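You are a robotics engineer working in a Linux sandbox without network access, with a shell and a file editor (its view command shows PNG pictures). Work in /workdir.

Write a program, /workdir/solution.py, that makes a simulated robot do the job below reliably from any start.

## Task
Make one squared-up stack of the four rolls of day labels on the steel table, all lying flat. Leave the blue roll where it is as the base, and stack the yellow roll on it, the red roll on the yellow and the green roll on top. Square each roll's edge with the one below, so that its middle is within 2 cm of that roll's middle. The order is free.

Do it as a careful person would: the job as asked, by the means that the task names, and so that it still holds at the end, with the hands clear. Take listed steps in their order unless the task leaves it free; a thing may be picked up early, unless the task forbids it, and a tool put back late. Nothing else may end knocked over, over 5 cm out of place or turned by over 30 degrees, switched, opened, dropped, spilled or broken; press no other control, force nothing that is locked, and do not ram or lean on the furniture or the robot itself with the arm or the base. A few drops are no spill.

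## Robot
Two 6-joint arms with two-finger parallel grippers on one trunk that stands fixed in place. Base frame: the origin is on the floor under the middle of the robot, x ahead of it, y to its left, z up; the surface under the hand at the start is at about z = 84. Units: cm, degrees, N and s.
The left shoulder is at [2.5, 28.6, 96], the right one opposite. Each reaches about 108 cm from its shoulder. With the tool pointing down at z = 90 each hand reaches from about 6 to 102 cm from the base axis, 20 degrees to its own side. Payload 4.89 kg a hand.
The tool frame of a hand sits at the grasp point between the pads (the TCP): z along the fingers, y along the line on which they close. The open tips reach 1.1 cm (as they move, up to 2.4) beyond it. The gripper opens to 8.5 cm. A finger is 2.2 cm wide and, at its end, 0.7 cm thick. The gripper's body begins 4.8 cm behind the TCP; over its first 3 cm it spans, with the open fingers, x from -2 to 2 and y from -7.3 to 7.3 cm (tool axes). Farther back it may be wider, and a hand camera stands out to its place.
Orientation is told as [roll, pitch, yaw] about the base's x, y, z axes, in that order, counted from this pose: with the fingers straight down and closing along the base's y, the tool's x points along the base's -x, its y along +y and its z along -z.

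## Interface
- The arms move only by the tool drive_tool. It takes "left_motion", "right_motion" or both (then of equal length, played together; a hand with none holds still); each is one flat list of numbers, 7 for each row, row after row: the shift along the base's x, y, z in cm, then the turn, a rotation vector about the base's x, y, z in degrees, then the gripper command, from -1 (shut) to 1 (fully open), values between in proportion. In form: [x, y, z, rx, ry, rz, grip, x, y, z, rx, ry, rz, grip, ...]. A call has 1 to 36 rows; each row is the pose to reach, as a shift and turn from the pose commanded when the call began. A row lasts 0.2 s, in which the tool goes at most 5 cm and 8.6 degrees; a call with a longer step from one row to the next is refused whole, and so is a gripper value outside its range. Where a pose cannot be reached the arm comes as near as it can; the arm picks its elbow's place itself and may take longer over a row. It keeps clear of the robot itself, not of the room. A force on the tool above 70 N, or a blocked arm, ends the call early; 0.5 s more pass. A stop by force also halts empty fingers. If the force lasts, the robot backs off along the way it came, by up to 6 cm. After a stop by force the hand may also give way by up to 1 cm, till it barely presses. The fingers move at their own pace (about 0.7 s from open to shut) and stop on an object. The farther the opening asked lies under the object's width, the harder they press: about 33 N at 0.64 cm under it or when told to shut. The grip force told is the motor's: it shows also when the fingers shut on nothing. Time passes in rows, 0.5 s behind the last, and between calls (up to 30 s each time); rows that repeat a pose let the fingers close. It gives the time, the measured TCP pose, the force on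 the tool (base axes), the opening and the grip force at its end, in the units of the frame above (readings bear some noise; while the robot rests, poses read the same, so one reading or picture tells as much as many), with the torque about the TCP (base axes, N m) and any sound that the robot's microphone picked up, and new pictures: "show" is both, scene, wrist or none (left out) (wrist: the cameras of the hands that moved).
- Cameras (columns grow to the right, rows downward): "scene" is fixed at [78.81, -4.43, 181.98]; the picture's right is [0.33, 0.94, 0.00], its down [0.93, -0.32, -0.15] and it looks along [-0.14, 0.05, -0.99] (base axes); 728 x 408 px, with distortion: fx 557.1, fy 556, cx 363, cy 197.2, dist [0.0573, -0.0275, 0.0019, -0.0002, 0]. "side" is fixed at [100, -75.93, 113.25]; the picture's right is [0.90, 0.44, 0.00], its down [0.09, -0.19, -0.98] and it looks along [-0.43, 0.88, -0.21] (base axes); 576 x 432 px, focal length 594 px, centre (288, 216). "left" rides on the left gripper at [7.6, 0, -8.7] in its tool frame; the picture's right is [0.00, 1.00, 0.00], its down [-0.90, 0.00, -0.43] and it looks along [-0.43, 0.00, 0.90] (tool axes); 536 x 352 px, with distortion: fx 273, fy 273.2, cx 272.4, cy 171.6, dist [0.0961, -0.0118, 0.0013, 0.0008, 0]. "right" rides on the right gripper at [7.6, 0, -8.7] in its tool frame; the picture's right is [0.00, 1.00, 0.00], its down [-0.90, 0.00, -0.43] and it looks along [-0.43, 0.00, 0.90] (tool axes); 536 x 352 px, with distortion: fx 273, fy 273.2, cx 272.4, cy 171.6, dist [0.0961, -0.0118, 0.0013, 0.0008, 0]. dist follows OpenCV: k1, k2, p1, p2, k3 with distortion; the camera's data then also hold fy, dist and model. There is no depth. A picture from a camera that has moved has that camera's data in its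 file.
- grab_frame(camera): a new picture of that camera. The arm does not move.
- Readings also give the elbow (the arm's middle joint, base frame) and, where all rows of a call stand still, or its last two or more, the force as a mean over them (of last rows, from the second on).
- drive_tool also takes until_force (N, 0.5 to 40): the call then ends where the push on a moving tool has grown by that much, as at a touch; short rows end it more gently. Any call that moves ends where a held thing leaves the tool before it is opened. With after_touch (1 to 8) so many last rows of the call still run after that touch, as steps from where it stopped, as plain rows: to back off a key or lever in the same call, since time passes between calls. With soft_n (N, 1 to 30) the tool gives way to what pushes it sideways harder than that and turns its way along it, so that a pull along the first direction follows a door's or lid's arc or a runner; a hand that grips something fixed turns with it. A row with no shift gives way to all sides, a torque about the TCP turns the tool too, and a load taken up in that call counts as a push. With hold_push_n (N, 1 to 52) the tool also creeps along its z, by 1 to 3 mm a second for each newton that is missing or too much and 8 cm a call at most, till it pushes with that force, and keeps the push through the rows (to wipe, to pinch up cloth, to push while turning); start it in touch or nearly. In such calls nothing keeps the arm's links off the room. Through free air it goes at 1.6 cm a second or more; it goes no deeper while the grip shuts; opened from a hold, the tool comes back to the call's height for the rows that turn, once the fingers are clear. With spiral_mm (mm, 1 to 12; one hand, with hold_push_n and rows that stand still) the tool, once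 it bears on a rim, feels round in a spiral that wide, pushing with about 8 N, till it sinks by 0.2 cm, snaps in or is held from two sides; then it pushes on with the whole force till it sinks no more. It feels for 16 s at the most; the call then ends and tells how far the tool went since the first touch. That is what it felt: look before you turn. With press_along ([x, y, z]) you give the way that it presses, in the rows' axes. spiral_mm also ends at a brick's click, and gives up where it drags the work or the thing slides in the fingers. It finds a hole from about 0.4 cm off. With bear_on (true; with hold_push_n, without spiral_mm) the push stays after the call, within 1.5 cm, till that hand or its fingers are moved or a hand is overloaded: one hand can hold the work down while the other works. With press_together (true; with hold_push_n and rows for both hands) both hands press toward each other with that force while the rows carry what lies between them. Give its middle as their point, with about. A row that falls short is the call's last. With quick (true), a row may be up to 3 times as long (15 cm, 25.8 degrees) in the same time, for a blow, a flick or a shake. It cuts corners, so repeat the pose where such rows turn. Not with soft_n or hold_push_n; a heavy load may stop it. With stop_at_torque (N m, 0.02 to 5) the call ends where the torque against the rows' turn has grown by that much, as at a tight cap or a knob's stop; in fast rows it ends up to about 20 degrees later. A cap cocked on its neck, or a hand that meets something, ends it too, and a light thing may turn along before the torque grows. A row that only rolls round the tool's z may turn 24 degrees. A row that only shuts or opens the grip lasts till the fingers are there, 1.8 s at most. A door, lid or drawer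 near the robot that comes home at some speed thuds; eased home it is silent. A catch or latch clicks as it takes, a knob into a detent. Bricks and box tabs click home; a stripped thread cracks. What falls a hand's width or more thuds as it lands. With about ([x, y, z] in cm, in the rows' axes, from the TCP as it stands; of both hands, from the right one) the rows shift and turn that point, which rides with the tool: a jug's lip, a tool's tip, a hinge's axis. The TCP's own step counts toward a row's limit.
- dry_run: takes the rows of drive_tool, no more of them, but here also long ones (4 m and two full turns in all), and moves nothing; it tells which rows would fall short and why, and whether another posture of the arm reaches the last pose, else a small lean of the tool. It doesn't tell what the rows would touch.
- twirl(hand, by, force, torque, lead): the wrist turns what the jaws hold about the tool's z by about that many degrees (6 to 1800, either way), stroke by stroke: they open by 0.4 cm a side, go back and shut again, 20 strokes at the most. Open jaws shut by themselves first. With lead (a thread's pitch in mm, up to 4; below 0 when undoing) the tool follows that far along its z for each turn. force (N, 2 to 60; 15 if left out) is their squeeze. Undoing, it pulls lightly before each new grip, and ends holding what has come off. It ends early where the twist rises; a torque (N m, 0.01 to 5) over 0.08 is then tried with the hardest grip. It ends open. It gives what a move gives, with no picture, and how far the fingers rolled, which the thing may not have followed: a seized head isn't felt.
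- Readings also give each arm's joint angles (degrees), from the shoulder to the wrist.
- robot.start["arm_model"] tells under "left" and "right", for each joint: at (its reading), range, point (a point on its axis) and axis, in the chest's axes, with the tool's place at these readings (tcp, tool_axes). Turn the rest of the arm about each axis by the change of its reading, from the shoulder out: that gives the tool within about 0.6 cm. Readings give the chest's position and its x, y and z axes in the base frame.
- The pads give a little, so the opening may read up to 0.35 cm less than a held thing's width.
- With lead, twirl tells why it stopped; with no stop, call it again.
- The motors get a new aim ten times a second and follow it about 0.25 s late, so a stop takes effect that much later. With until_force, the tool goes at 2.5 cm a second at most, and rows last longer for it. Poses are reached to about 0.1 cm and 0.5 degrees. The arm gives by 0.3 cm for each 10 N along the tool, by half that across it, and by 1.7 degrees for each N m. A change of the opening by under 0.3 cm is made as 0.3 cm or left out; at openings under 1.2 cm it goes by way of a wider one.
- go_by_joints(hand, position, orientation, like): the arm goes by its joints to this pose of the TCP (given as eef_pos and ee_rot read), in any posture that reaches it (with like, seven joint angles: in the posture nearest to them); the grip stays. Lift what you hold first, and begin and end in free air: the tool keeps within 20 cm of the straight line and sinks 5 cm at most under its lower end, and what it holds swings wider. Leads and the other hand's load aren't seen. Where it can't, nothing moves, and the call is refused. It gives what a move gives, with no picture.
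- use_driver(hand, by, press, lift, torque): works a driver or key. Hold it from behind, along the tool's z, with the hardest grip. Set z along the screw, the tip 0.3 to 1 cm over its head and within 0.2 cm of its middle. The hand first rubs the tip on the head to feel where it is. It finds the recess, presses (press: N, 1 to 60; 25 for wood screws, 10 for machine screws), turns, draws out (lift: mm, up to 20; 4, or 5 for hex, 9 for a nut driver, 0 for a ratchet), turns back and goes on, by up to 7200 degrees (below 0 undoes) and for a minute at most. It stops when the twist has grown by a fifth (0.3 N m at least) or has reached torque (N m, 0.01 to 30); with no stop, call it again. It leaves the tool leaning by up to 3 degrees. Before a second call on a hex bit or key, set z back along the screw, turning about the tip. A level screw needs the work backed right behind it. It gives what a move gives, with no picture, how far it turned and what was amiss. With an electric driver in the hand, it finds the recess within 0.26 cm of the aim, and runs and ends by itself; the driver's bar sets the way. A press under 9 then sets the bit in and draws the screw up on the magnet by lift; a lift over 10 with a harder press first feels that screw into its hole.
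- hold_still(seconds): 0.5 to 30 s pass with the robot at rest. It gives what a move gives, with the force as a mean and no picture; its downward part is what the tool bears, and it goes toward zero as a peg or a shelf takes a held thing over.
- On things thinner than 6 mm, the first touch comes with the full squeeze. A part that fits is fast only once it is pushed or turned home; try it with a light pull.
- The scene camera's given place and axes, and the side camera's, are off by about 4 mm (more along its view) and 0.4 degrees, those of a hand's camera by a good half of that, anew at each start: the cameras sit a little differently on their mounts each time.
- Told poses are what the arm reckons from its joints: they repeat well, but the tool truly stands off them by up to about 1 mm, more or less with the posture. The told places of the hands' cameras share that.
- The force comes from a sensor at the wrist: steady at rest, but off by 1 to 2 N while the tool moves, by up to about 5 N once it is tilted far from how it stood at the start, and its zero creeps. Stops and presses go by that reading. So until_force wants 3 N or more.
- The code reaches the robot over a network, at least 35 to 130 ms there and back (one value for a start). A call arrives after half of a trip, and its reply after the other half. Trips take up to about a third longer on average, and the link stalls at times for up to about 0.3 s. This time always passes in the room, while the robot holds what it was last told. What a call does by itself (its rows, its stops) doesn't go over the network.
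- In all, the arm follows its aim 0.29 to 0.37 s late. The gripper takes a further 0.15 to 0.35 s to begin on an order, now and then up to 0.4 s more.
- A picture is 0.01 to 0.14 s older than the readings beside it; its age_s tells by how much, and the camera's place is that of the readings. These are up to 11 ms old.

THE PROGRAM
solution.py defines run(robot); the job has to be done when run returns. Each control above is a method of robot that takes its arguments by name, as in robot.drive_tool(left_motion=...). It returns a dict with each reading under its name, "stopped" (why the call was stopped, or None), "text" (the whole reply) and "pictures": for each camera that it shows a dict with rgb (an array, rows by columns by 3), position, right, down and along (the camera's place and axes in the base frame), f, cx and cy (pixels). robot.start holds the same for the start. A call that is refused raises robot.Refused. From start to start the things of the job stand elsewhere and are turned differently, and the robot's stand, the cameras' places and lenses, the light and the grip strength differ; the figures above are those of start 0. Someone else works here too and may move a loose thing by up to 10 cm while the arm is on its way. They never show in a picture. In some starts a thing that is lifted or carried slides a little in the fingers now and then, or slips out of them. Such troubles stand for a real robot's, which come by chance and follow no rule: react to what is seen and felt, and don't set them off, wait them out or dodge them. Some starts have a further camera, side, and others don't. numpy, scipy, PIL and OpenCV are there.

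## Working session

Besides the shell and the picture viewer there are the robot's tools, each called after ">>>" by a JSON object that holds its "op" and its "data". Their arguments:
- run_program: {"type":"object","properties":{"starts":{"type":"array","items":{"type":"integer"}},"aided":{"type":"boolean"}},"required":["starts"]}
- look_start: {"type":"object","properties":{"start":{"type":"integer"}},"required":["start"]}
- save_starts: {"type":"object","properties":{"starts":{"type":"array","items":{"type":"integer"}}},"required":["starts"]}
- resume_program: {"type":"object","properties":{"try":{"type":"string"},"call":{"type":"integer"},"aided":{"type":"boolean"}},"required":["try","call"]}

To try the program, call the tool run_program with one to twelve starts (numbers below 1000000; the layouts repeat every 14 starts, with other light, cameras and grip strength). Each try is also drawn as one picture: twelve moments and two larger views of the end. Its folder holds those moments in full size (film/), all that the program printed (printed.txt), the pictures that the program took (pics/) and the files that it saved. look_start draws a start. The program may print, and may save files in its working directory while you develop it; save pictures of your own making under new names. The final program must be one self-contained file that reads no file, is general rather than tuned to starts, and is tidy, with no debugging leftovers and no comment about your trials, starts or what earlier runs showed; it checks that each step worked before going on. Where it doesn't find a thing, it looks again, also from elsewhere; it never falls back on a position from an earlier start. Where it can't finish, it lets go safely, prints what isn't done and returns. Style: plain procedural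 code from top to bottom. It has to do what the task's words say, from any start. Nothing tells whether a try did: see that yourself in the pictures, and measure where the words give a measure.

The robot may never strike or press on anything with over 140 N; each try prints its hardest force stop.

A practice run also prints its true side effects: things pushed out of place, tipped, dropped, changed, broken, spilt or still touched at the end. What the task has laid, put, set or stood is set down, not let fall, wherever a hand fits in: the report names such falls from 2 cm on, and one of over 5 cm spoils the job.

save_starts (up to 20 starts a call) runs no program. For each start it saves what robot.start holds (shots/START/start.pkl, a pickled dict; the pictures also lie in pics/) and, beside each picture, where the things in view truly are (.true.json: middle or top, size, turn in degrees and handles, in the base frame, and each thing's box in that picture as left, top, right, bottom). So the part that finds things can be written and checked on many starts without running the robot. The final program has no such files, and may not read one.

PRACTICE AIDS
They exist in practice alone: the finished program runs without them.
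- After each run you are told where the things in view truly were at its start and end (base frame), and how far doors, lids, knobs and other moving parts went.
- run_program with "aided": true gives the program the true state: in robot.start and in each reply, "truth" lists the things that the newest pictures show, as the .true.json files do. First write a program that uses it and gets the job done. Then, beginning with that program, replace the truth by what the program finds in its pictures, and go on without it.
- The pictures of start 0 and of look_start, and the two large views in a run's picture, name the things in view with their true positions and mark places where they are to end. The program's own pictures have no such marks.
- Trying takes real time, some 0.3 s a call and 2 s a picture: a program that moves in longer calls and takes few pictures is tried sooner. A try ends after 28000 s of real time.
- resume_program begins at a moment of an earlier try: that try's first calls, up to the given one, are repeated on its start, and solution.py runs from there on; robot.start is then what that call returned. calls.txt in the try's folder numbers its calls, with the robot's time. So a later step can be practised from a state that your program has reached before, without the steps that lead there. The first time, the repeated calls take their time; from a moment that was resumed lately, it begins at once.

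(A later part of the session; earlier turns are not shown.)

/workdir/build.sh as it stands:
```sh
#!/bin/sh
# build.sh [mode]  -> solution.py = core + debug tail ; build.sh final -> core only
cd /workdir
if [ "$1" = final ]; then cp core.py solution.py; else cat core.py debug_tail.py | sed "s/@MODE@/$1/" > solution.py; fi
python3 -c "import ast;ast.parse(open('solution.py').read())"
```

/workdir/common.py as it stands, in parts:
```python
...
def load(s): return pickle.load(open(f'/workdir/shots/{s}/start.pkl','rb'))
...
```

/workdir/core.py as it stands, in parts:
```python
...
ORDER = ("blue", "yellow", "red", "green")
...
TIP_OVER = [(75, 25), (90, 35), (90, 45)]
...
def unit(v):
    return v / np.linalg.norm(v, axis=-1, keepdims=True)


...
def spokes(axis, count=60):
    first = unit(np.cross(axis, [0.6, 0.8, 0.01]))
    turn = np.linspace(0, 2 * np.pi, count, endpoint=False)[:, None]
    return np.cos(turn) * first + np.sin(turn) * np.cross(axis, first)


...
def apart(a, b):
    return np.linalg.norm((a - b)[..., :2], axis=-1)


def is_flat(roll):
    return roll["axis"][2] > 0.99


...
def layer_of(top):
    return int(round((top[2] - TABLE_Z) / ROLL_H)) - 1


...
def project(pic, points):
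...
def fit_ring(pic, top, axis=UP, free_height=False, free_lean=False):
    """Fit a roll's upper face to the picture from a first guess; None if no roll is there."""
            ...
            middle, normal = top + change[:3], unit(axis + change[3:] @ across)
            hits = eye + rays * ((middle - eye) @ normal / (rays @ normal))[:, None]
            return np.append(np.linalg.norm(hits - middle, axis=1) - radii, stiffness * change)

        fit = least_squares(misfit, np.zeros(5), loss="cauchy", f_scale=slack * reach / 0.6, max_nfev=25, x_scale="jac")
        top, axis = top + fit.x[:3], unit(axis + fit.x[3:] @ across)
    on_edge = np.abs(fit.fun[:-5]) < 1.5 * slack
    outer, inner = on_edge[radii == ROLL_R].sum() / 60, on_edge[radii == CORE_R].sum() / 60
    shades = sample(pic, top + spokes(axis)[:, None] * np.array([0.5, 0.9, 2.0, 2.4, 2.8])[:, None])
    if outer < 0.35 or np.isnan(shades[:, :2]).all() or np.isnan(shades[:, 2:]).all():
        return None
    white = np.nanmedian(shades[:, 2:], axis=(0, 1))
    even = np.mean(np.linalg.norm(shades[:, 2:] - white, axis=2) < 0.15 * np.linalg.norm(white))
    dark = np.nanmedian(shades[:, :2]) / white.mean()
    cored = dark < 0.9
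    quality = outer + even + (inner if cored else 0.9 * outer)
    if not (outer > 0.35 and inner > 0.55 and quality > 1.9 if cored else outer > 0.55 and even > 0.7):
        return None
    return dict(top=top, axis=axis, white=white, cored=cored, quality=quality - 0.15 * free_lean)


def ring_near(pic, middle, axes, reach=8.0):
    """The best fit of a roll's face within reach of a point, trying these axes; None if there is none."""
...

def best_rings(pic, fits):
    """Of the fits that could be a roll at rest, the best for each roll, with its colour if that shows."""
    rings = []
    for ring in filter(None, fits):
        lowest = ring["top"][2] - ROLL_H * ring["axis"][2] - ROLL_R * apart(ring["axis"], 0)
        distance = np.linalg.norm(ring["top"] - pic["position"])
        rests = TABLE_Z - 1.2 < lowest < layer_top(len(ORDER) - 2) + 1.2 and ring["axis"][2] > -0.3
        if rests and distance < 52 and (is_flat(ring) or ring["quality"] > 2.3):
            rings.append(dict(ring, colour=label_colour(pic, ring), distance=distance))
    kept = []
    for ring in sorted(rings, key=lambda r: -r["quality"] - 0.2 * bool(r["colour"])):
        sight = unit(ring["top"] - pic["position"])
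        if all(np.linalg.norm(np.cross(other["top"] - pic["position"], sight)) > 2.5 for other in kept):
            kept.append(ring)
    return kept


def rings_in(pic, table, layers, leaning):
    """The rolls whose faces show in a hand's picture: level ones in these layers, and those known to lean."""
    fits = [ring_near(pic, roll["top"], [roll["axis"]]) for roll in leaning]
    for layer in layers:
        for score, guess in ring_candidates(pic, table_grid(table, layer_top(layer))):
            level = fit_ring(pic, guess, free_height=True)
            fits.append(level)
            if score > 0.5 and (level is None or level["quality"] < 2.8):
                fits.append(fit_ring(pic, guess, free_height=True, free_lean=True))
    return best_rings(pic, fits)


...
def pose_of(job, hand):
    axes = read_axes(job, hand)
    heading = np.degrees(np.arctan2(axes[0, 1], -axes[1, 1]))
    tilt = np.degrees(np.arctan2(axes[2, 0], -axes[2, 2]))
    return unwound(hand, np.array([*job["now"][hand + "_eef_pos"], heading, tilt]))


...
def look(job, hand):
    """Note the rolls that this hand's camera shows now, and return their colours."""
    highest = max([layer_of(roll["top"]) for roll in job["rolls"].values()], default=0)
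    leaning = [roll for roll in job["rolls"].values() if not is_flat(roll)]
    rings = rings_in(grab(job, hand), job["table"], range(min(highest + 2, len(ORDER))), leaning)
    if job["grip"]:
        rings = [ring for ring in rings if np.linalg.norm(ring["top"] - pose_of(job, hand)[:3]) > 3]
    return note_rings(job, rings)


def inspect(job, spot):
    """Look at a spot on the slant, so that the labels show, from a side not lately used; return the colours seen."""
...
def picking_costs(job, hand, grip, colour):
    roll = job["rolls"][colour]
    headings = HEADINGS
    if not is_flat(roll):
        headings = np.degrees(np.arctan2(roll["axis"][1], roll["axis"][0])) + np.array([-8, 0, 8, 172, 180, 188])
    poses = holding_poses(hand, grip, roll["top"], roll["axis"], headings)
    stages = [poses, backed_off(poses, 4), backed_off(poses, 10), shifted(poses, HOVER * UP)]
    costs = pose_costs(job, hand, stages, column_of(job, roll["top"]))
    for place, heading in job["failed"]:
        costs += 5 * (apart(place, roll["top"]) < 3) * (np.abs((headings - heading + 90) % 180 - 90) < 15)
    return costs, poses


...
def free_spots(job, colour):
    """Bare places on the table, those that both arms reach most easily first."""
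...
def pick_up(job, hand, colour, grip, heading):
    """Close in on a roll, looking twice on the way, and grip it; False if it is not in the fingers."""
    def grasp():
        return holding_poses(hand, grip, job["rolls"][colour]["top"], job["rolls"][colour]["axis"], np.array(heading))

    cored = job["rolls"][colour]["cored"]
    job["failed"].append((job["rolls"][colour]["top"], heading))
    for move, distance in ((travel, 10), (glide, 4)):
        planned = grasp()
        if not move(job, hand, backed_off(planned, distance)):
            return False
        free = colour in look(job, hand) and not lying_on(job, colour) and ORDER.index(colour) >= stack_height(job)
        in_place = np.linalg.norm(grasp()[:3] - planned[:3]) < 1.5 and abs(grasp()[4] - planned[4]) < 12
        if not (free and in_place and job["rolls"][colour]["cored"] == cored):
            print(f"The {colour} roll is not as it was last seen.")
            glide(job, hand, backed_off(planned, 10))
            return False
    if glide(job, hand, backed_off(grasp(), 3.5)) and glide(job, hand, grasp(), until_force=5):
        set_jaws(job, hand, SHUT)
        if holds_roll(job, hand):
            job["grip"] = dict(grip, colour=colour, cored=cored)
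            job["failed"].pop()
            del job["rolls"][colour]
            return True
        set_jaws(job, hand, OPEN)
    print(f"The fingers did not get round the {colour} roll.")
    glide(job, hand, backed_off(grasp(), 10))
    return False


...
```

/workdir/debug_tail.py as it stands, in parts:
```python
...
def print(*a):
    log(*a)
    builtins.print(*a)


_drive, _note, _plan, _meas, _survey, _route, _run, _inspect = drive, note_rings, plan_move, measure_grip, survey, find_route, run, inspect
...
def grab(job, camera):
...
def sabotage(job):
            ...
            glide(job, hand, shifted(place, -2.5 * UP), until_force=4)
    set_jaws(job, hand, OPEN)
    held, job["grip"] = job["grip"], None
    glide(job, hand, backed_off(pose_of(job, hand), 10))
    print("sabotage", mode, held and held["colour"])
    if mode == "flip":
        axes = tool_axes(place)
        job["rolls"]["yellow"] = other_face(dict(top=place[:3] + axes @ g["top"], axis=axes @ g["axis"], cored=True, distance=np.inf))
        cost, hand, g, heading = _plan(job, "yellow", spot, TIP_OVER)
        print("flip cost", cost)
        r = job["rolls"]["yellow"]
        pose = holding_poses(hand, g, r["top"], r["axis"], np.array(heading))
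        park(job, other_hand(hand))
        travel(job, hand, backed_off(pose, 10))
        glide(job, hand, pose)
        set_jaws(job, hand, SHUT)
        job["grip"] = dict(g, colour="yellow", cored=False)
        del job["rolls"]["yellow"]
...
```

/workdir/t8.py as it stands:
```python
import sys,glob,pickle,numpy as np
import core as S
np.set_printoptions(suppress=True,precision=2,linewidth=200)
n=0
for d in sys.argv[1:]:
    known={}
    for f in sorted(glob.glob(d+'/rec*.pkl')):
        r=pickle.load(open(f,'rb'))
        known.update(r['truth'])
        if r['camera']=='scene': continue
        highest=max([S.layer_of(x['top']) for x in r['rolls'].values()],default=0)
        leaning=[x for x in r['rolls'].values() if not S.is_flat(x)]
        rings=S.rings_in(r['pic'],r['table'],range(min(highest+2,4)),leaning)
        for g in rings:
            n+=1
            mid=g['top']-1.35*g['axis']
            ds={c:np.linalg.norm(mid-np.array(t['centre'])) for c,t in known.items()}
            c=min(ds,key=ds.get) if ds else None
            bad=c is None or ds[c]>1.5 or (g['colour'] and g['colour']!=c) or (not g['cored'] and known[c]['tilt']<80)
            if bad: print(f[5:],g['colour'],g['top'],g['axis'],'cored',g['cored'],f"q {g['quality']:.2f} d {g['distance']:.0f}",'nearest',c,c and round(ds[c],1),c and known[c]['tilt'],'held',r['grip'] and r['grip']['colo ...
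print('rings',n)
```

```bash
cd /workdir && grep -v "^  *[0-9.]* \(left\|right\) to" runs/011_start38/log.txt | cut -c1-200 | sed -n 20,130p
```

```text
 PIC 7 right {'yellow': [81.4, -24.1, 85.3], 'blue': [64.4, 4.4, 85.3], 'red': [80.5, 43.0, 85.3], 'green': [82.7, 16.5, 85.3]}
   ring yellow [ 81.57 -24.09  86.73]  q 2.52 d 14 
   seen ['yellow'] height 1
sabotage flip yellow
flip cost 4.428271342804995
SURVEY [ 55. -49.   0.] 0.0
 PIC 8 scene {'yellow': [67.3, -31.6, 85.3, 180], 'blue': [64.4, 4.4, 85.3], 'red': [80.5, 43.0, 85.3], 'green': [82.7, 16.5, 85.3]}
 PIC 9 left {'yellow': [67.3, -31.6, 85.3, 180], 'blue': [64.4, 4.4, 85.3], 'red': [80.5, 43.0, 85.3], 'green': [82.7, 16.5, 85.3]}
   ring blue [64.77  4.26 86.67]  q 2.87 d 32 
   ring green [82.9  16.37 86.79]  q 2.78 d 40 
   seen ['blue', 'green'] height 1
 PIC 10 left {'yellow': [67.3, -31.6, 85.3, 180], 'blue': [64.4, 4.4, 85.3], 'red': [80.5, 43.0, 85.3], 'green': [82.7, 16.5, 85.3]}
   ring red [80.78 43.28 86.81]  q 2.73 d 32 
   ring green [82.93 16.94 86.78]  q 2.11 d 40 
   seen ['green', 'red'] height 1
 PIC 11 right {'yellow': [67.3, -31.6, 85.3, 180], 'blue': [64.4, 4.4, 85.3], 'red': [80.5, 43.0, 85.3], 'green': [82.7, 16.5, 85.3]}
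   ring yellow [ 67.33 -31.66  86.79]  q 2.84 d 32 PLAIN
   seen ['yellow'] height 1
SURVEYED {'green': (array([83. , 16.7, 86.7]), np.float64(1.0)), 'blue': (array([64.77,  4.26, 86.7 ]), np.float64(1.0)), 'red': (array([80.78, 43.28, 86.7 ]), np.float64(1.0)), 'yellow': (array([ 67.
plan yellow [ 67. -12.  84.] 2.2 right -30 -90 125.0
 PIC 12 right {'yellow': [67.3, -31.6, 85.3, 180], 'blue': [64.4, 4.4, 85.3], 'red': [80.5, 43.0, 85.3], 'green': [82.7, 16.5, 85.3]}
   ring yellow [ 67.4  -31.85  86.69]  q 2.85 d 19 PLAIN
   seen ['yellow'] height 1
 PIC 13 right {'yellow': [67.3, -31.6, 85.3, 180], 'blue': [64.4, 4.4, 85.3], 'red': [80.5, 43.0, 85.3], 'green': [82.7, 16.5, 85.3]}
   seen [] height 1
The yellow roll is not as it was last seen.
 PIC 14 right {'yellow': [67.3, -31.6, 85.3, 180], 'blue': [64.4, 4.4, 85.3], 'red': [80.5, 43.0, 85.3], 'green': [82.7, 16.5, 85.3]}
   ring yellow [ 67.28 -31.76  86.72]  q 2.90 d 32 PLAIN
   seen ['yellow'] height 1
plan yellow [ 67. -12.  84.] 2.4 right -30 -90 110.0
 PIC 15 right {'yellow': [67.3, -31.6, 85.3, 180], 'blue': [64.4, 4.4, 85.3], 'red': [80.5, 43.0, 85.3], 'green': [82.7, 16.5, 85.3]}
   ring yellow [ 67.33 -31.9   86.7 ]  q 2.88 d 19 PLAIN
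   seen ['yellow'] height 1
 PIC 16 right {'yellow': [67.3, -31.6, 85.3, 180], 'blue': [64.4, 4.4, 85.3], 'red': [80.5, 43.0, 85.3], 'green': [82.7, 16.5, 85.3]}
   seen [] height 1
The yellow roll is not as it was last seen.
 PIC 17 right {'yellow': [67.3, -31.6, 85.3, 180], 'blue': [64.4, 4.4, 85.3], 'red': [80.5, 43.0, 85.3], 'green': [82.7, 16.5, 85.3]}
   ring yellow [ 67.25 -31.59  86.86]  q 2.87 d 32 PLAIN
   seen ['yellow'] height 1
   seen [] height 1
   seen [] height 1
   seen [] height 1
plan yellow [ 67. -12.  84.] 2.5 right -30 -90 95.0
 PIC 18 right {'yellow': [67.3, -31.6, 85.3, 180], 'blue': [64.4, 4.4, 85.3], 'red': [80.5, 43.0, 85.3], 'green': [82.7, 16.5, 85.3]}
   ring yellow [ 67.27 -31.89  86.73]  q 2.90 d 19 PLAIN
   seen ['yellow'] height 1
 PIC 19 right {'yellow': [67.3, -31.6, 85.3, 180], 'blue': [64.4, 4.4, 85.3], 'red': [80.5, 43.0, 85.3], 'green': [82.7, 16.5, 85.3]}
   ring yellow [ 67.27 -31.92  86.72]  q 2.68 d 14 PLAIN
   seen ['yellow'] height 1
 PIC 20 right {'yellow': [66.4, -26.9, 91.7, 90], 'blue': [64.4, 4.4, 85.3], 'red': [80.5, 43.0, 85.3], 'green': [82.7, 16.5, 85.3]}
   ring blue [64.32  4.22 86.61]  q 2.13 d 39 
   seen ['blue'] height 1
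   grip NOT SEEN 0.0
 PIC 21 right {'yellow': [66.8, -11.9, 87.6, 90], 'blue': [64.4, 4.4, 85.3], 'red': [80.5, 43.0, 85.3], 'green': [82.7, 16.5, 85.3]}
   ring blue [64.35  4.25 86.59]  q 2.90 d 33 
   seen ['blue'] height 1
SURVEY [ 55. -49.   0.] 0.0
 PIC 22 scene {'yellow': [66.8, -11.9, 87.6, 90], 'blue': [64.4, 4.4, 85.3], 'red': [80.5, 43.0, 85.3], 'green': [82.7, 16.5, 85.3]}
 PIC 23 left {'yellow': [66.8, -11.9, 87.6, 90], 'blue': [64.4, 4.4, 85.3], 'red': [80.5, 43.0, 85.3], 'green': [82.7, 16.5, 85.3]}
   ring blue [64.72  4.24 86.7 ]  q 2.92 d 32 
   ring green [82.85 16.31 86.82]  q 2.73 d 40 
   ring None [ 66.52 -10.93  87.57] [ 0.49 -0.87  0.  ] q 2.44 d 43 
   seen ['blue', 'green'] height 1
   seen [] height 1
 PIC 24 left {'yellow': [66.8, -11.9, 87.6, 90], 'blue': [64.4, 4.4, 85.3], 'red': [80.5, 43.0, 85.3], 'green': [82.7, 16.5, 85.3]}
   ring red [80.75 43.3  86.82]  q 2.72 d 32 
   ring green [83.15 16.8  86.64]  q 2.12 d 40 
   seen ['green', 'red'] height 1
 PIC 25 right {'yellow': [66.8, -11.9, 87.6, 90], 'blue': [64.4, 4.4, 85.3], 'red': [80.5, 43.0, 85.3], 'green': [82.7, 16.5, 85.3]}
   ring blue [64.54  4.4  86.75]  q 2.75 d 38 
   seen ['blue'] height 1
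   seen [] height 1
   seen [] height 1
 PIC 26 right {'yellow': [66.8, -11.9, 87.6, 90], 'blue': [64.4, 4.4, 85.3], 'red': [80.5, 43.0, 85.3], 'green': [82.7, 16.5, 85.3]}
   ring red [80.52 42.84 86.95]  q 2.72 d 36 
   seen ['red'] height 1
   seen [] height 1
 PIC 27 left {'yellow': [66.8, -11.9, 87.6, 90], 'blue': [64.4, 4.4, 85.3], 'red': [80.5, 43.0, 85.3], 'green': [82.7, 16.5, 85.3]}
   ring blue [64.76  4.21 86.72]  q 2.70 d 23 
   seen ['blue'] height 1
   ring yellow [ 66.51 -10.87  87.67] [-0.49  0.87 -0.02] q 2.42 d 30 
   seen ['yellow'] height 1
SURVEYED {'green': (array([83. , 16.7, 86.7]), np.float64(1.0)), 'blue': (array([64.76,  4.21, 86.7 ]), np.float64(1.0)), 'red': (array([80.75, 43.3 , 86.7 ]), np.float64(1.0)), 'yellow': (array([ 66.
plan yellow [64.76  4.21 86.7 ] 3.8 right 55 0 119.61788355765779
 PIC 28 right {'yellow': [66.8, -11.9, 87.6, 90], 'blue': [64.4, 4.4, 85.3], 'red': [80.5, 43.0, 85.3], 'green': [82.7, 16.5, 85.3]}
   seen [] height 1
The yellow roll is not as it was last seen.
 PIC 29 right {'yellow': [66.8, -11.9, 87.6, 90], 'blue': [64.4, 4.4, 85.3], 'red': [80.5, 43.0, 85.3], 'green': [82.7, 16.5, 85.3]}
   ring blue [64.39  4.17 86.96]  q 2.83 d 45 
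   seen ['blue'] height 1
   seen [] height 1
   seen [] height 1
   seen [] height 1
SURVEY [ 55. -49.   0.] 0.0
 PIC 30 scene {'yellow': [66.8, -11.9, 87.6, 90], 'blue': [64.4, 4.4, 85.3], 'red': [80.5, 43.0, 85.3], 'green': [82.7, 16.5, 85.3]}
 PIC 31 left {'yellow': [66.8, -11.9, 87.6, 90], 'blue': [64.4, 4.4, 85.3], 'red': [80.5, 43.0, 85.3], 'green': [82.7, 16.5, 85.3]}
   ring blue [64.73  4.26 86.67]  q 2.88 d 32 
   ring green [82.89 16.35 86.78]  q 2.78 d 40 
   ring yellow [ 66.59 -11.04  87.48] [-0.49  0.87  0.01] q 2.45 d 43 
   seen ['blue', 'green', 'yellow'] height 1
 PIC 32 left {'yellow': [66.8, -11.9, 87.6, 90], 'blue': [64.4, 4.4, 85.3], 'red': [80.5, 43.0, 85.3], 'green': [82.7, 16.5, 85.3]}
   ring red [80.7  43.32 86.84]  q 2.72 d 32 
   ring green [83.01 16.94 86.71]  q 2.04 d 40 
   seen ['green', 'red'] height 1
SURVEYED {'green': (array([83. , 16.7, 86.7]), np.float64(1.0)), 'blue': (array([64.73,  4.26, 86.7 ]), np.float64(1.0)), 'red': (array([80.7 , 43.32, 86.7 ]), np.float64(1.0)), 'yellow': (array([ 66.
plan yellow [64.73  4.26 86.7 ] 8.8 right 55 0 119.61788355765779
 PIC 33 right {'yellow': [66.8, -11.9, 87.6, 90], 'blue': [64.4, 4.4, 85.3], 'red': [80.5, 43.0, 85.3], 'green': [82.7, 16.5, 85.3]}
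   seen [] height 1
The yellow roll is not as it was last seen.
 PIC 34 right {'yellow': [66.8, -11.9, 87.6, 90], 'blue': [64.4, 4.4, 85.3], 'red': [80.5, 43.0, 85.3], 'green': [82.7, 16.5, 85.3]}
   ring blue [64.48  4.33 86.82]  q 2.75 d 36 
```

```bash
cd /workdir && cat mont.py; grep "plan yellow\|not as" runs/011_start38/log.txt | cut -c1-150; python3 - <<'EOF'
import pickle,cv2,numpy as np
ims=[pickle.load(open(f'runs/011_start38/rec{i:03d}.pkl','rb'))['pic']['rgb'][...,::-1] for i in (13,25,27,28,29,21)]
cv2.imwrite('pics/m.png',np.vstack([np.hstack(ims[:3]),np.hstack(ims[3:])]))
EOF
```

```text
import sys,cv2,numpy as np
def mont(files,cols=3,w=440,out='/workdir/pics/o.png'):
    ims=[]
    for f in files:
        im=cv2.imread(f); h=int(w*352/536); im=cv2.resize(im,(w,h),interpolation=cv2.INTER_AREA)
        cv2.putText(im,f.split('/')[-3][-12:]+' '+f.split('/')[-1][:-4],(4,14),0,.45,(0,0,255),1); ims.append(im)
    while len(ims)%cols: ims.append(ims[0]*0)
    cv2.imwrite(out,np.vstack([np.hstack(ims[i:i+cols]) for i in range(0,len(ims),cols)]))
if __name__=='__main__': mont(sys.argv[1:])
plan yellow [ 67. -12.  84.] 2.2 right -30 -90 125.0
The yellow roll is not as it was last seen.
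plan yellow [ 67. -12.  84.] 2.4 right -30 -90 110.0
The yellow roll is not as it was last seen.
plan yellow [ 67. -12.  84.] 2.5 right -30 -90 95.0
plan yellow [64.76  4.21 86.7 ] 3.8 right 55 0 119.61788355765779
The yellow roll is not as it was last seen.
plan yellow [64.73  4.26 86.7 ] 8.8 right 55 0 119.61788355765779
The yellow roll is not as it was last seen.
plan yellow [64.7   4.26 86.7 ] 13.8 right 55 0 119.61788355765779
plan yellow [ 67. -17.  84.] 14.1 right 55 0 119.61788355765779
plan yellow [ 72. -17.  84.] 14.1 right 55 0 119.61788355765779
plan yellow [ 72. -22.  84.] 14.1 right 55 0 119.61788355765779
The yellow roll is not as it was last seen.
plan yellow [64.8   4.24 86.7 ] 18.8 right 55 0 119.496593439874
plan yellow [ 67. -17.  84.] 19.1 right 55 0 119.496593439874
plan yellow [ 72. -17.  84.] 19.1 right 55 0 119.496593439874
plan yellow [ 72. -22.  84.] 19.0 right 55 0 119.496593439874
The yellow roll is not as it was last seen.
plan yellow [64.75  4.24 86.7 ] 23.8 right 55 0 119.496593439874
plan yellow [ 67. -17.  84.] 24.1 right 55 0 119.496593439874
plan yellow [ 72. -17.  84.] 24.1 right 55 0 119.496593439874
plan yellow [ 72. -22.  84.] 24.1 right 55 0 119.496593439874
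The yellow roll is not as it was last seen.
plan yellow [64.73  4.24 86.7 ] 28.7 right 55 0 119.55597586194934
plan yellow [ 67. -17.  84.] 29.0 right 55 0 119.55597586194934
plan yellow [ 72. -17.  84.] 29.0 right 55 0 119.55597586194934
plan yellow [ 72. -22.  84.] 28.9 right 55 0 119.55597586194934
plan yellow [64.69  4.28 86.7 ] 3.3 right 50 0 126.94546473693285
The yellow roll is not as it was last seen.
plan yellow [64.83  4.59 86.7 ] 3.5 left 50 0 111.69987549076875
The yellow roll is not as it was last seen.
plan yellow [64.86  4.59 86.7 ] 8.3 right 50 0 127.43444035123295
The yellow roll is not as it was last seen.
plan yellow [64.9   4.57 86.7 ] 8.5 left 50 0 111.3846008336536
The yellow roll is not as it was last seen.
plan yellow [64.75  4.23 86.7 ] 13.3 right 50 0 127.38460083365356
plan yellow [ 72. -12.  84.] 13.2 right 50 0 127.38460083365356
plan yellow [ 77. -12.  84.] 13.3 right 50 0 127.38460083365356
plan yellow [ 77. -17.  84.] 13.3 right 50 0 127.38460083365356
The yellow roll is not as it was last seen.
plan yellow [64.7   4.26 86.7 ] 13.5 left 50 0 111.3846008336536
plan yellow [ 72. -12.  84.] 13.4 right 50 0 111.38460083365358
plan yellow [ 77. -12.  84.] 13.4 right 50 0 111.38460083365358
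plan yellow [ 77. -17.  84.] 13.4 right 50 0 111.38460083365358
The yellow roll is not as it was last seen.
plan yellow [64.7   4.26 86.7 ] 18.3 right 50 0 127.25300822016038
plan yellow [77. -7. 84.] 18.3 right 50 0 127.25300822016038
plan yellow [82. -7. 84.] 18.4 right 50 0 111.25300822016038
plan yellow [67. 28. 84.] 17.9 left 50 0 127.25300822016038
```

View /workdir/pics/m.png

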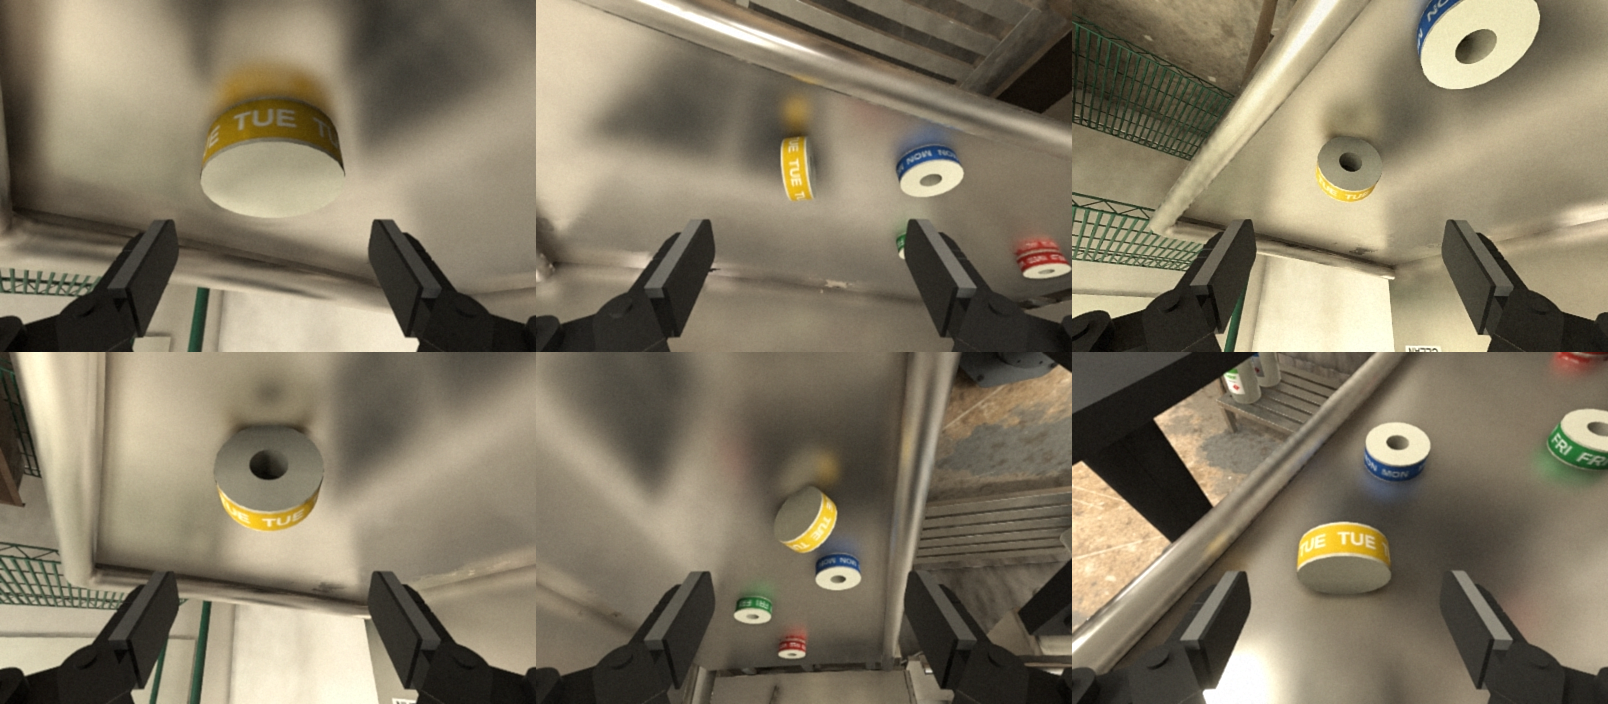

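```bash
cd /workdir && cat > t9.py <<'EOF'
import sys,glob,pickle,numpy as np,inspect,cv2
import core as S
np.set_printoptions(suppress=True,precision=2,linewidth=200)
src=inspect.getsource(S.fit_ring).replace("    if not (outer > 0.35","    print('     ',top,axis,f'outer {outer:.2f} inner {inner:.2f} even {even:.2f} dark {dark:.2f} q {quality:.2f}')\n    if not (outer > 0.35").replace("    shades =","    if outer<.35: print('     low outer',top,axis,outer,inner)\n    shades =")
exec(src,S.__dict__)
for f in sys.argv[1:]:
    r=pickle.load(open(f,'rb')); print(f,r['truth'].get('yellow',{}).get('centre'))
    y=r['rolls']['yellow']; print(y['top'],y['axis'])
    print(S.fit_ring(r['pic'],y['top'],y['axis'],True,True))
    print(S.ring_near(r['pic'],y['top'],[y['axis']]))
EOF
python3 t9.py runs/011_start38/rec028.pkl runs/011_start38/rec013.pkl
```

```text
runs/011_start38/rec028.pkl [66.8, -11.9, 87.6]
[ 66.51 -10.87  87.67] [-0.49  0.87 -0.02]
      [ 66.28 -10.99  87.64] [-0.49  0.87  0.  ] outer 0.83 inner 0.93 even 0.63 dark 0.29 q 2.40
{'top': array([ 66.28, -10.99,  87.64]), 'axis': array([-0.49,  0.87,  0.  ]), 'white': array([126.46, 120.53, 101.34], dtype=float32), 'cored': np.True_, 'quality': np.float64(2.2500000000000004)}
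      [ 66.27 -10.99  87.65] [-0.49  0.87 -0.  ] outer 0.83 inner 0.93 even 0.63 dark 0.29 q 2.40
     low outer [65.   -8.76 84.22] [-0.49  0.84 -0.21] 0.21666666666666667 0.48333333333333334
     low outer [72.62 -6.98 84.67] [-0.27  0.93  0.26] 0.26666666666666666 0.2833333333333333
     low outer [65.71 -8.82 96.16] [-0.62  0.69 -0.37] 0.2 0.3333333333333333
      [ 66.28 -10.99  87.64] [-0.49  0.87  0.  ] outer 0.83 inner 0.93 even 0.63 dark 0.29 q 2.40
{'top': array([ 66.27, -10.99,  87.65]), 'axis': array([-0.49,  0.87, -0.  ]), 'white': array([126.46, 120.6 , 101.41], dtype=float32), 'cored': np.True_, 'quality': np.float64(2.2500000000000004)}
runs/011_start38/rec013.pkl [67.3, -31.6, 85.3]
[ 67.4  -31.85  86.7 ] [0. 0. 1.]
      [ 67.39 -31.84  86.73] [-0. -0.  1.] outer 0.78 inner 0.00 even 0.93 dark 1.04 q 2.42
{'top': array([ 67.39, -31.84,  86.73]), 'axis': array([-0., -0.,  1.]), 'white': array([190.93, 181.63, 150.61], dtype=float32), 'cored': np.False_, 'quality': np.float64(2.271666666666667)}
     low outer [ 67.7  -23.67  86.67] [0.14 0.44 0.89] 0.2833333333333333 0.26666666666666666
      [ 67.39 -31.84  86.73] [-0. -0.  1.] outer 0.78 inner 0.00 even 0.93 dark 1.04 q 2.42
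{'top': array([ 67.39, -31.84,  86.73]), 'axis': array([-0., -0.,  1.]), 'white': array([190.93, 181.63, 150.61], dtype=float32), 'cored': np.False_, 'quality': np.float64(2.271666666666667)}
```

```bash
cd /workdir && python3 - <<'EOF'
s=open('core.py').read()
def rep(a,b,n=1):
    global s
    assert s.count(a)==n,(a,s.count(a))
    s=s.replace(a,b)
rep('< 0.15 * np.linalg.norm(white))','< 0.22 * np.linalg.norm(white))')
rep('''def rings_in(pic, table, layers, leaning):
    """The rolls whose faces show in a hand's picture: level ones in these layers, and those known to lean."""
    fits = [ring_near(pic, roll["top"], [roll["axis"]]) for roll in leaning]
    for layer in layers:
''','''def rings_in(pic, table, known):
    """The rolls whose faces show in a hand's picture: near the known ones, and level ones anywhere on the table."""
    fits = [fit_ring(pic, roll["top"], free_height=True) if is_flat(roll) else ring_near(pic, roll["top"], [roll["axis"]])
            for roll in known]
    highest = max([layer_of(roll["top"]) for roll in known], default=0)
    for layer in range(min(highest + 2, len(ORDER))):
''')
rep('''    highest = max([layer_of(roll["top"]) for roll in job["rolls"].values()], default=0)
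    leaning = [roll for roll in job["rolls"].values() if not is_flat(roll)]
    rings = rings_in(grab(job, hand), job["table"], range(min(highest + 2, len(ORDER))), leaning)
''','''    rings = rings_in(grab(job, hand), job["table"], job["rolls"].values())
''')
rep('''    for place, heading in job["failed"]:
        costs += 5 * (apart(place, roll["top"]) < 3) * (np.abs((headings - heading + 90) % 180 - 90) < 15)
''','''    for failed in job["failed"]:
        alike = (apart(poses, failed) < 4) & (np.abs((headings - failed[3] + 90) % 180 - 90) < 20)
        costs += alike * np.where(np.abs(poses[:, 4] - failed[4]) < 18, 8, 3)
''')
rep('''job["failed"].append((job["rolls"][colour]["top"], heading))''','''job["failed"].append(grasp())''')
open('core.py','w').write(s)
t=open('t8.py').read()
t=t.replace("S.rings_in(r['pic'],r['table'],range(min(highest+2,4)),leaning)","S.rings_in(r['pic'],r['table'],r['rolls'].values())")
open('t8.py','w').write(t)
d=open('debug_tail.py').read()
d=d.replace('''        cost, hand, g, heading = _plan(job, "yellow", spot, TIP_OVER)
''','''        for spot in free_spots(job, "yellow")[::4]:
            cost, hand, g, heading = _plan(job, "yellow", spot, TIP_OVER)
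            if cost < 20:
                break
        else:
            return
''')
open('debug_tail.py','w').write(d)
EOF
./build.sh flip
(OMP_NUM_THREADS=1 python3 t8.py runs/007* runs/010* runs/011* > t8a.txt 2>&1 &) ; (OMP_NUM_THREADS=1 python3 t8.py runs/008_start{14,21,23,24,25} runs/009* > t8b.txt 2>&1 &) ; sleep 560;  cat t8a.txt t8b.txt
```

```text
010_start28/rec026.pkl None [98.27 15.39 88.75] [0.13 0.02 0.99] cored True q 2.03 d 43 nearest red 14.8 0 held None
011_start38/rec023.pkl None [ 66.52 -10.93  87.57] [ 0.49 -0.87  0.  ] cored True q 2.62 d 43 nearest yellow 2.3 90 held None
011_start38/rec027.pkl None [95.43 -3.58 90.62] [ 0. -0.  1.] cored True q 1.96 d 49 nearest green 24.1 0 held None
008_start21/rec006.pkl green [101.52 -27.46  87.34] [-0. -0.  1.] cored True q 2.70 d 50 nearest green 1.9 0 held None
008_start21/rec015.pkl None [93.13 15.31 86.91] [0. 0. 1.] cored False q 2.05 d 24 nearest red 0.3 0 held None
009_start15/rec016.pkl None [ 17.88 -85.81  89.91] [-0.11 -0.01  0.99] cored False q 1.96 d 51 nearest yellow 23.4 0 held None
009_start16/rec045.pkl red [ 92.83 -10.51  92.78] [-0.  0.  1.] cored True q 2.33 d 52 nearest red 5.4 0 held None
009_start19/rec039.pkl None [109.87 -29.69  87.02] [-0.  0.  1.] cored False q 2.62 d 31 nearest green 19.5 1 held green
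```

```bash
cd /workdir && sleep 120; cat t8a.txt t8b.txt | tail -20; python3 - <<'EOF'
import pickle,cv2,numpy as np, core as S
ims=[]
for f,p in (('008_start21/rec015',[93.13,15.31,86.91]),('009_start19/rec039',[109.87,-29.69,87.02]),('010_start28/rec026',[98.27,15.39,88.75]),('009_start16/rec045',[ 92.83,-10.51,92.78])):
    pic=pickle.load(open(f'runs/{f}.pkl','rb'))['pic']; im=pic['rgb'][...,::-1].copy()
    u,v=S.project(pic,np.array(p)+3.6*S.spokes(S.UP,20))
    for a,b in zip(u,v): cv2.circle(im,(int(a),int(b)),1,(0,0,255),-1)
    ims.append(im)
cv2.imwrite('pics/m.png',np.vstack([np.hstack(ims[:2]),np.hstack(ims[2:])]))
EOF
```

```text
010_start28/rec026.pkl None [98.27 15.39 88.75] [0.13 0.02 0.99] cored True q 2.03 d 43 nearest red 14.8 0 held None
011_start38/rec023.pkl None [ 66.52 -10.93  87.57] [ 0.49 -0.87  0.  ] cored True q 2.62 d 43 nearest yellow 2.3 90 held None
011_start38/rec027.pkl None [95.43 -3.58 90.62] [ 0. -0.  1.] cored True q 1.96 d 49 nearest green 24.1 0 held None
rings 581
008_start21/rec006.pkl green [101.52 -27.46  87.34] [-0. -0.  1.] cored True q 2.70 d 50 nearest green 1.9 0 held None
008_start21/rec015.pkl None [93.13 15.31 86.91] [0. 0. 1.] cored False q 2.05 d 24 nearest red 0.3 0 held None
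009_start15/rec016.pkl None [ 17.88 -85.81  89.91] [-0.11 -0.01  0.99] cored False q 1.96 d 51 nearest yellow 23.4 0 held None
009_start16/rec045.pkl red [ 92.83 -10.51  92.78] [-0.  0.  1.] cored True q 2.33 d 52 nearest red 5.4 0 held None
009_start19/rec039.pkl None [109.87 -29.69  87.02] [-0.  0.  1.] cored False q 2.62 d 31 nearest green 19.5 1 held green
rings 438
```

View /workdir/pics/m.png

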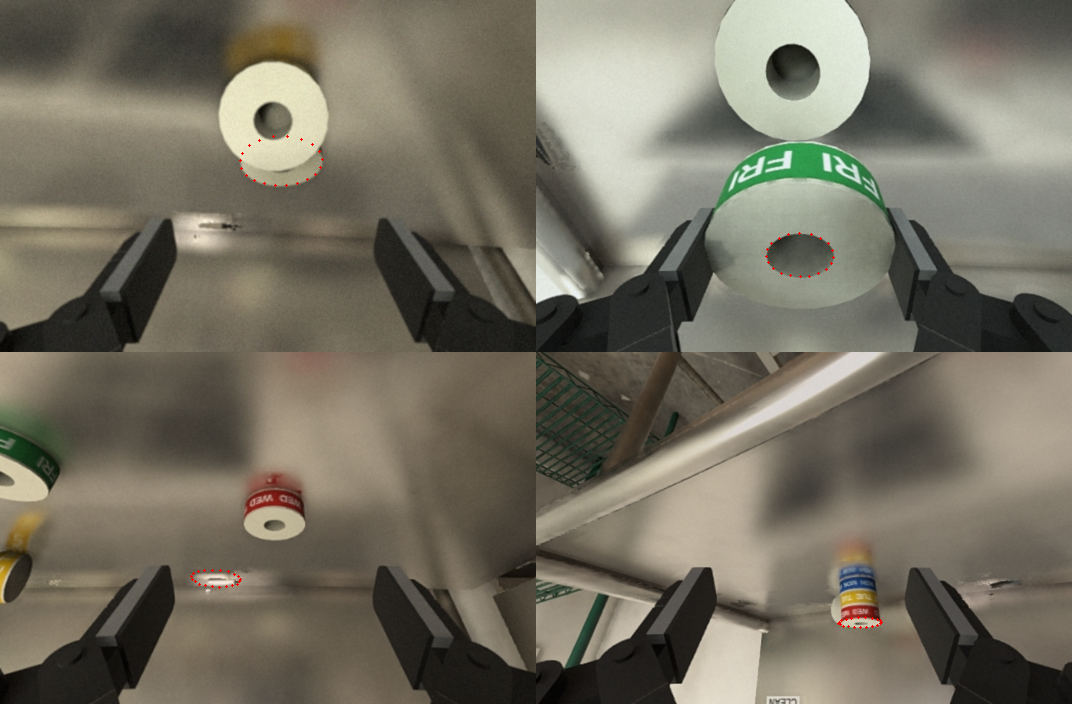

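```bash
cd /workdir && python3 - <<'EOF'
s=open('core.py').read()
def rep(a,b,n=1):
    global s
    assert s.count(a)==n,(a,s.count(a))
    s=s.replace(a,b)
rep('''        if rests and distance < 52 and (is_flat(ring) or ring["quality"] > 2.3):
''','''        in_view = distance < 52 and (pic["position"] - ring["top"]) @ ring["axis"] > 0.25 * distance
        if rests and in_view and ring["quality"] > (1.9 if is_flat(ring) and ring["cored"] else 2.3):
''')
rep('''        sight = unit(ring["top"] - pic["position"])
        if all(np.linalg.norm(np.cross(other["top"] - pic["position"], sight)) > 2.5 for other in kept):
''','''        if all(off_sight(pic, ring, other["top"]) > 2.5 for other in kept):
''')
rep('''def best_rings(pic, fits):''','''def off_sight(pic, ring, point):
    """How far a point lies from the camera's line of sight to a ring."""
    return np.linalg.norm(np.cross(point - pic["position"], unit(ring["top"] - pic["position"])))


def best_rings(pic, fits):''')
rep('''if np.linalg.norm(ring["top"] - pose_of(job, hand)[:3]) > 3]''','''if off_sight(job["picture"], ring, pose_of(job, hand)[:3]) > 3]''')
open('core.py','w').write(s)
EOF
./build.sh flip,wheelaway
```

```text
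(no output)
```

>>> {"op": "run_program", "data": {"starts": [35,38,39,40,41,42], "aided": true}}

```text
start 35: the program ran to its end; ended at 279 s after 102 calls; force stops 0; side effects: none; picture: runs/012_start35/film.png
truly, at the start (base frame, cm): tuesday label roll middle [80.4, -47.8, 85.3], turned -2.0 degrees; monday label roll middle [74.6, 10.0, 85.3], turned 161.0 degrees; wednesday label roll middle [93.2, 15.4, 85.3], turned 32.0 degrees; friday label roll middle [103.2, -26.9, 85.3], turned 99.0 degrees
truly, at the end (base frame, cm): tuesday label roll middle [74.6, 10.1, 88.0], turned 79.0 degrees; monday label roll middle [74.6, 10.0, 85.3], turned 161.0 degrees; wednesday label roll middle [74.7, 10.1, 90.7], turned 12.0 degrees; friday label roll middle [74.5, 10.1, 93.4], turned 120.0 degrees
truly, parts that move: dishwasher lift door slides from 0 (shut) to 440 (open) mm: 0 at the start, 0 to 0 on the way, 0 at the end
sabotage flip yellow
The four rolls are stacked.

start 38: the program ran to its end; ended at 2174 s after 607 calls; force stops 0; side effects: label roll tipped; picture: runs/012_start38/film.png
truly, at the start (base frame, cm): tuesday label roll middle [81.4, -24.1, 85.3], turned -84.0 degrees; monday label roll middle [64.4, 4.4, 85.3], turned -121.0 degrees; wednesday label roll middle [80.5, 43.0, 85.3], turned 64.0 degrees; friday label roll middle [82.7, 16.5, 85.3], turned -77.0 degrees
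truly, at the end (base frame, cm): tuesday label roll middle [64.4, -17.0, 85.3], turned -110.0 degrees; monday label roll middle [64.4, 4.4, 85.3], turned -121.0 degrees; wednesday label roll middle [80.5, 43.0, 85.3], turned 64.0 degrees; friday label roll middle [82.7, 16.5, 85.3], turned -77.0 degrees
truly, parts that move: dishwasher lift door slides from 0 (shut) to 440 (open) mm: 0 at the start, 0 to 0 on the way, 0 at the end
sabotage flip yellow
flip cost 4.862562753578882
The yellow roll is not as it was last seen.
The yellow roll is not as it was last seen.
The yellow roll is not as it was last seen.
The yellow roll is not as it was last seen.
The yellow roll is not as it was last seen.
The yellow roll is not as it was last seen.
The yellow roll is not as it was last seen.
The yellow roll is not as it was last seen.
The yellow roll is not as it was last seen.
The yellow roll is not as it was last seen.
Not done: these rolls are not seen to be in their places: yellow, red, green

start 39: the program crashed; ended at 31 s after 9 calls; force stops 0; side effects: none; picture: runs/012_start39/film.png
truly, at the start (base frame, cm): tuesday label roll middle [79.1, -40.1, 85.3], turned -94.0 degrees; monday label roll middle [89.9, -26.7, 85.3], turned -132.0 degrees; wednesday label roll middle [78.5, 10.4, 85.3], turned 66.0 degrees; friday label roll middle [92.9, 4.8, 85.3], turned 124.0 degrees
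truly, at the end (base frame, cm): tuesday label roll middle [79.1, -40.1, 85.3], turned -94.0 degrees; monday label roll middle [89.9, -26.7, 85.3], turned -132.0 degrees; wednesday label roll middle [78.5, 10.4, 85.3], turned 66.0 degrees; friday label roll middle [92.9, 4.8, 85.3], turned 124.0 degrees
Traceback (most recent call last):
  File "solution.py", line 943, in run
    survey(job)
    ~~~~~~^^^^^
  File "solution.py", line 1048, in survey
    sabotage(job)
    ~~~~~~~~^^^^^
  File "solution.py", line 1079, in sabotage
    _, hand, g, heading, place = best
    ^^^^^^^^^^^^^^^^^^^^^^^^^^
ValueError: not enough values to unpack (expected 5, got 1)

start 40: the program ran to its end; ended at 225 s after 90 calls; force stops 0; side effects: none; picture: runs/012_start40/film.png
truly, at the start (base frame, cm): tuesday label roll middle [56.0, 35.4, 85.3], turned 40.0 degrees; monday label roll middle [81.0, 23.8, 85.3], turned 109.0 degrees; wednesday label roll middle [61.8, 49.6, 85.3], turned 14.0 degrees; friday label roll middle [99.9, 30.2, 85.3], turned -148.0 degrees
truly, at the end (base frame, cm): tuesday label roll middle [81.0, 24.0, 88.0], turned 167.0 degrees; monday label roll middle [81.1, 23.7, 85.3], turned 109.0 degrees; wednesday label roll middle [81.1, 24.0, 90.7], turned 45.0 degrees; friday label roll middle [81.0, 23.9, 93.4], turned 172.0 degrees
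truly, parts that move: dishwasher lift door slides from 0 (shut) to 440 (open) mm: 0 at the start, 0 to 0 on the way, 0 at the end
sabotage wheelaway yellow
The four rolls are stacked.

start 41: the program ran to its end; ended at 399 s after 142 calls; force stops 0; side effects: none; picture: runs/012_start41/film.png
truly, at the start (base frame, cm): tuesday label roll middle [63.8, -24.4, 85.3], turned -155.0 degrees; monday label roll middle [95.2, -18.6, 85.3], turned 164.0 degrees; wednesday label roll middle [63.2, 10.9, 85.3], turned 167.0 degrees; friday label roll middle [105.3, 10.8, 85.3], turned 58.0 degrees
truly, at the end (base frame, cm): tuesday label roll middle [95.1, -18.6, 88.0], turned 21.0 degrees; monday label roll middle [95.2, -18.6, 85.3], turned 164.0 degrees; wednesday label roll middle [95.2, -18.6, 90.7], turned -177.0 degrees; friday label roll middle [95.2, -18.5, 93.4], turned -21.0 degrees
sabotage flip yellow
The yellow roll slipped out of the fingers.
The four rolls are stacked.

start 42: the program ran to its end; ended at 381 s after 152 calls; force stops 0; side effects: none; picture: runs/012_start42/film.png
truly, at the start (base frame, cm): tuesday label roll middle [63.8, -27.5, 85.3], turned 143.0 degrees; monday label roll middle [79.4, -18.0, 85.3], turned 107.0 degrees; wednesday label roll middle [86.3, 24.1, 85.3], turned -33.0 degrees; friday label roll middle [78.4, -0.4, 85.3], turned 28.0 degrees
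truly, at the end (base frame, cm): tuesday label roll middle [79.5, -18.1, 88.0], turned 124.0 degrees; monday label roll middle [79.4, -18.0, 85.3], turned 107.0 degrees; wednesday label roll middle [79.5, -18.2, 90.7], turned -38.0 degrees; friday label roll middle [79.6, -18.2, 93.4], turned 25.0 degrees
sabotage flip yellow
flip cost 4.4621019077215855
The yellow roll slipped out of the fingers.
The red roll slipped out of the fingers.
The four rolls are stacked.
```

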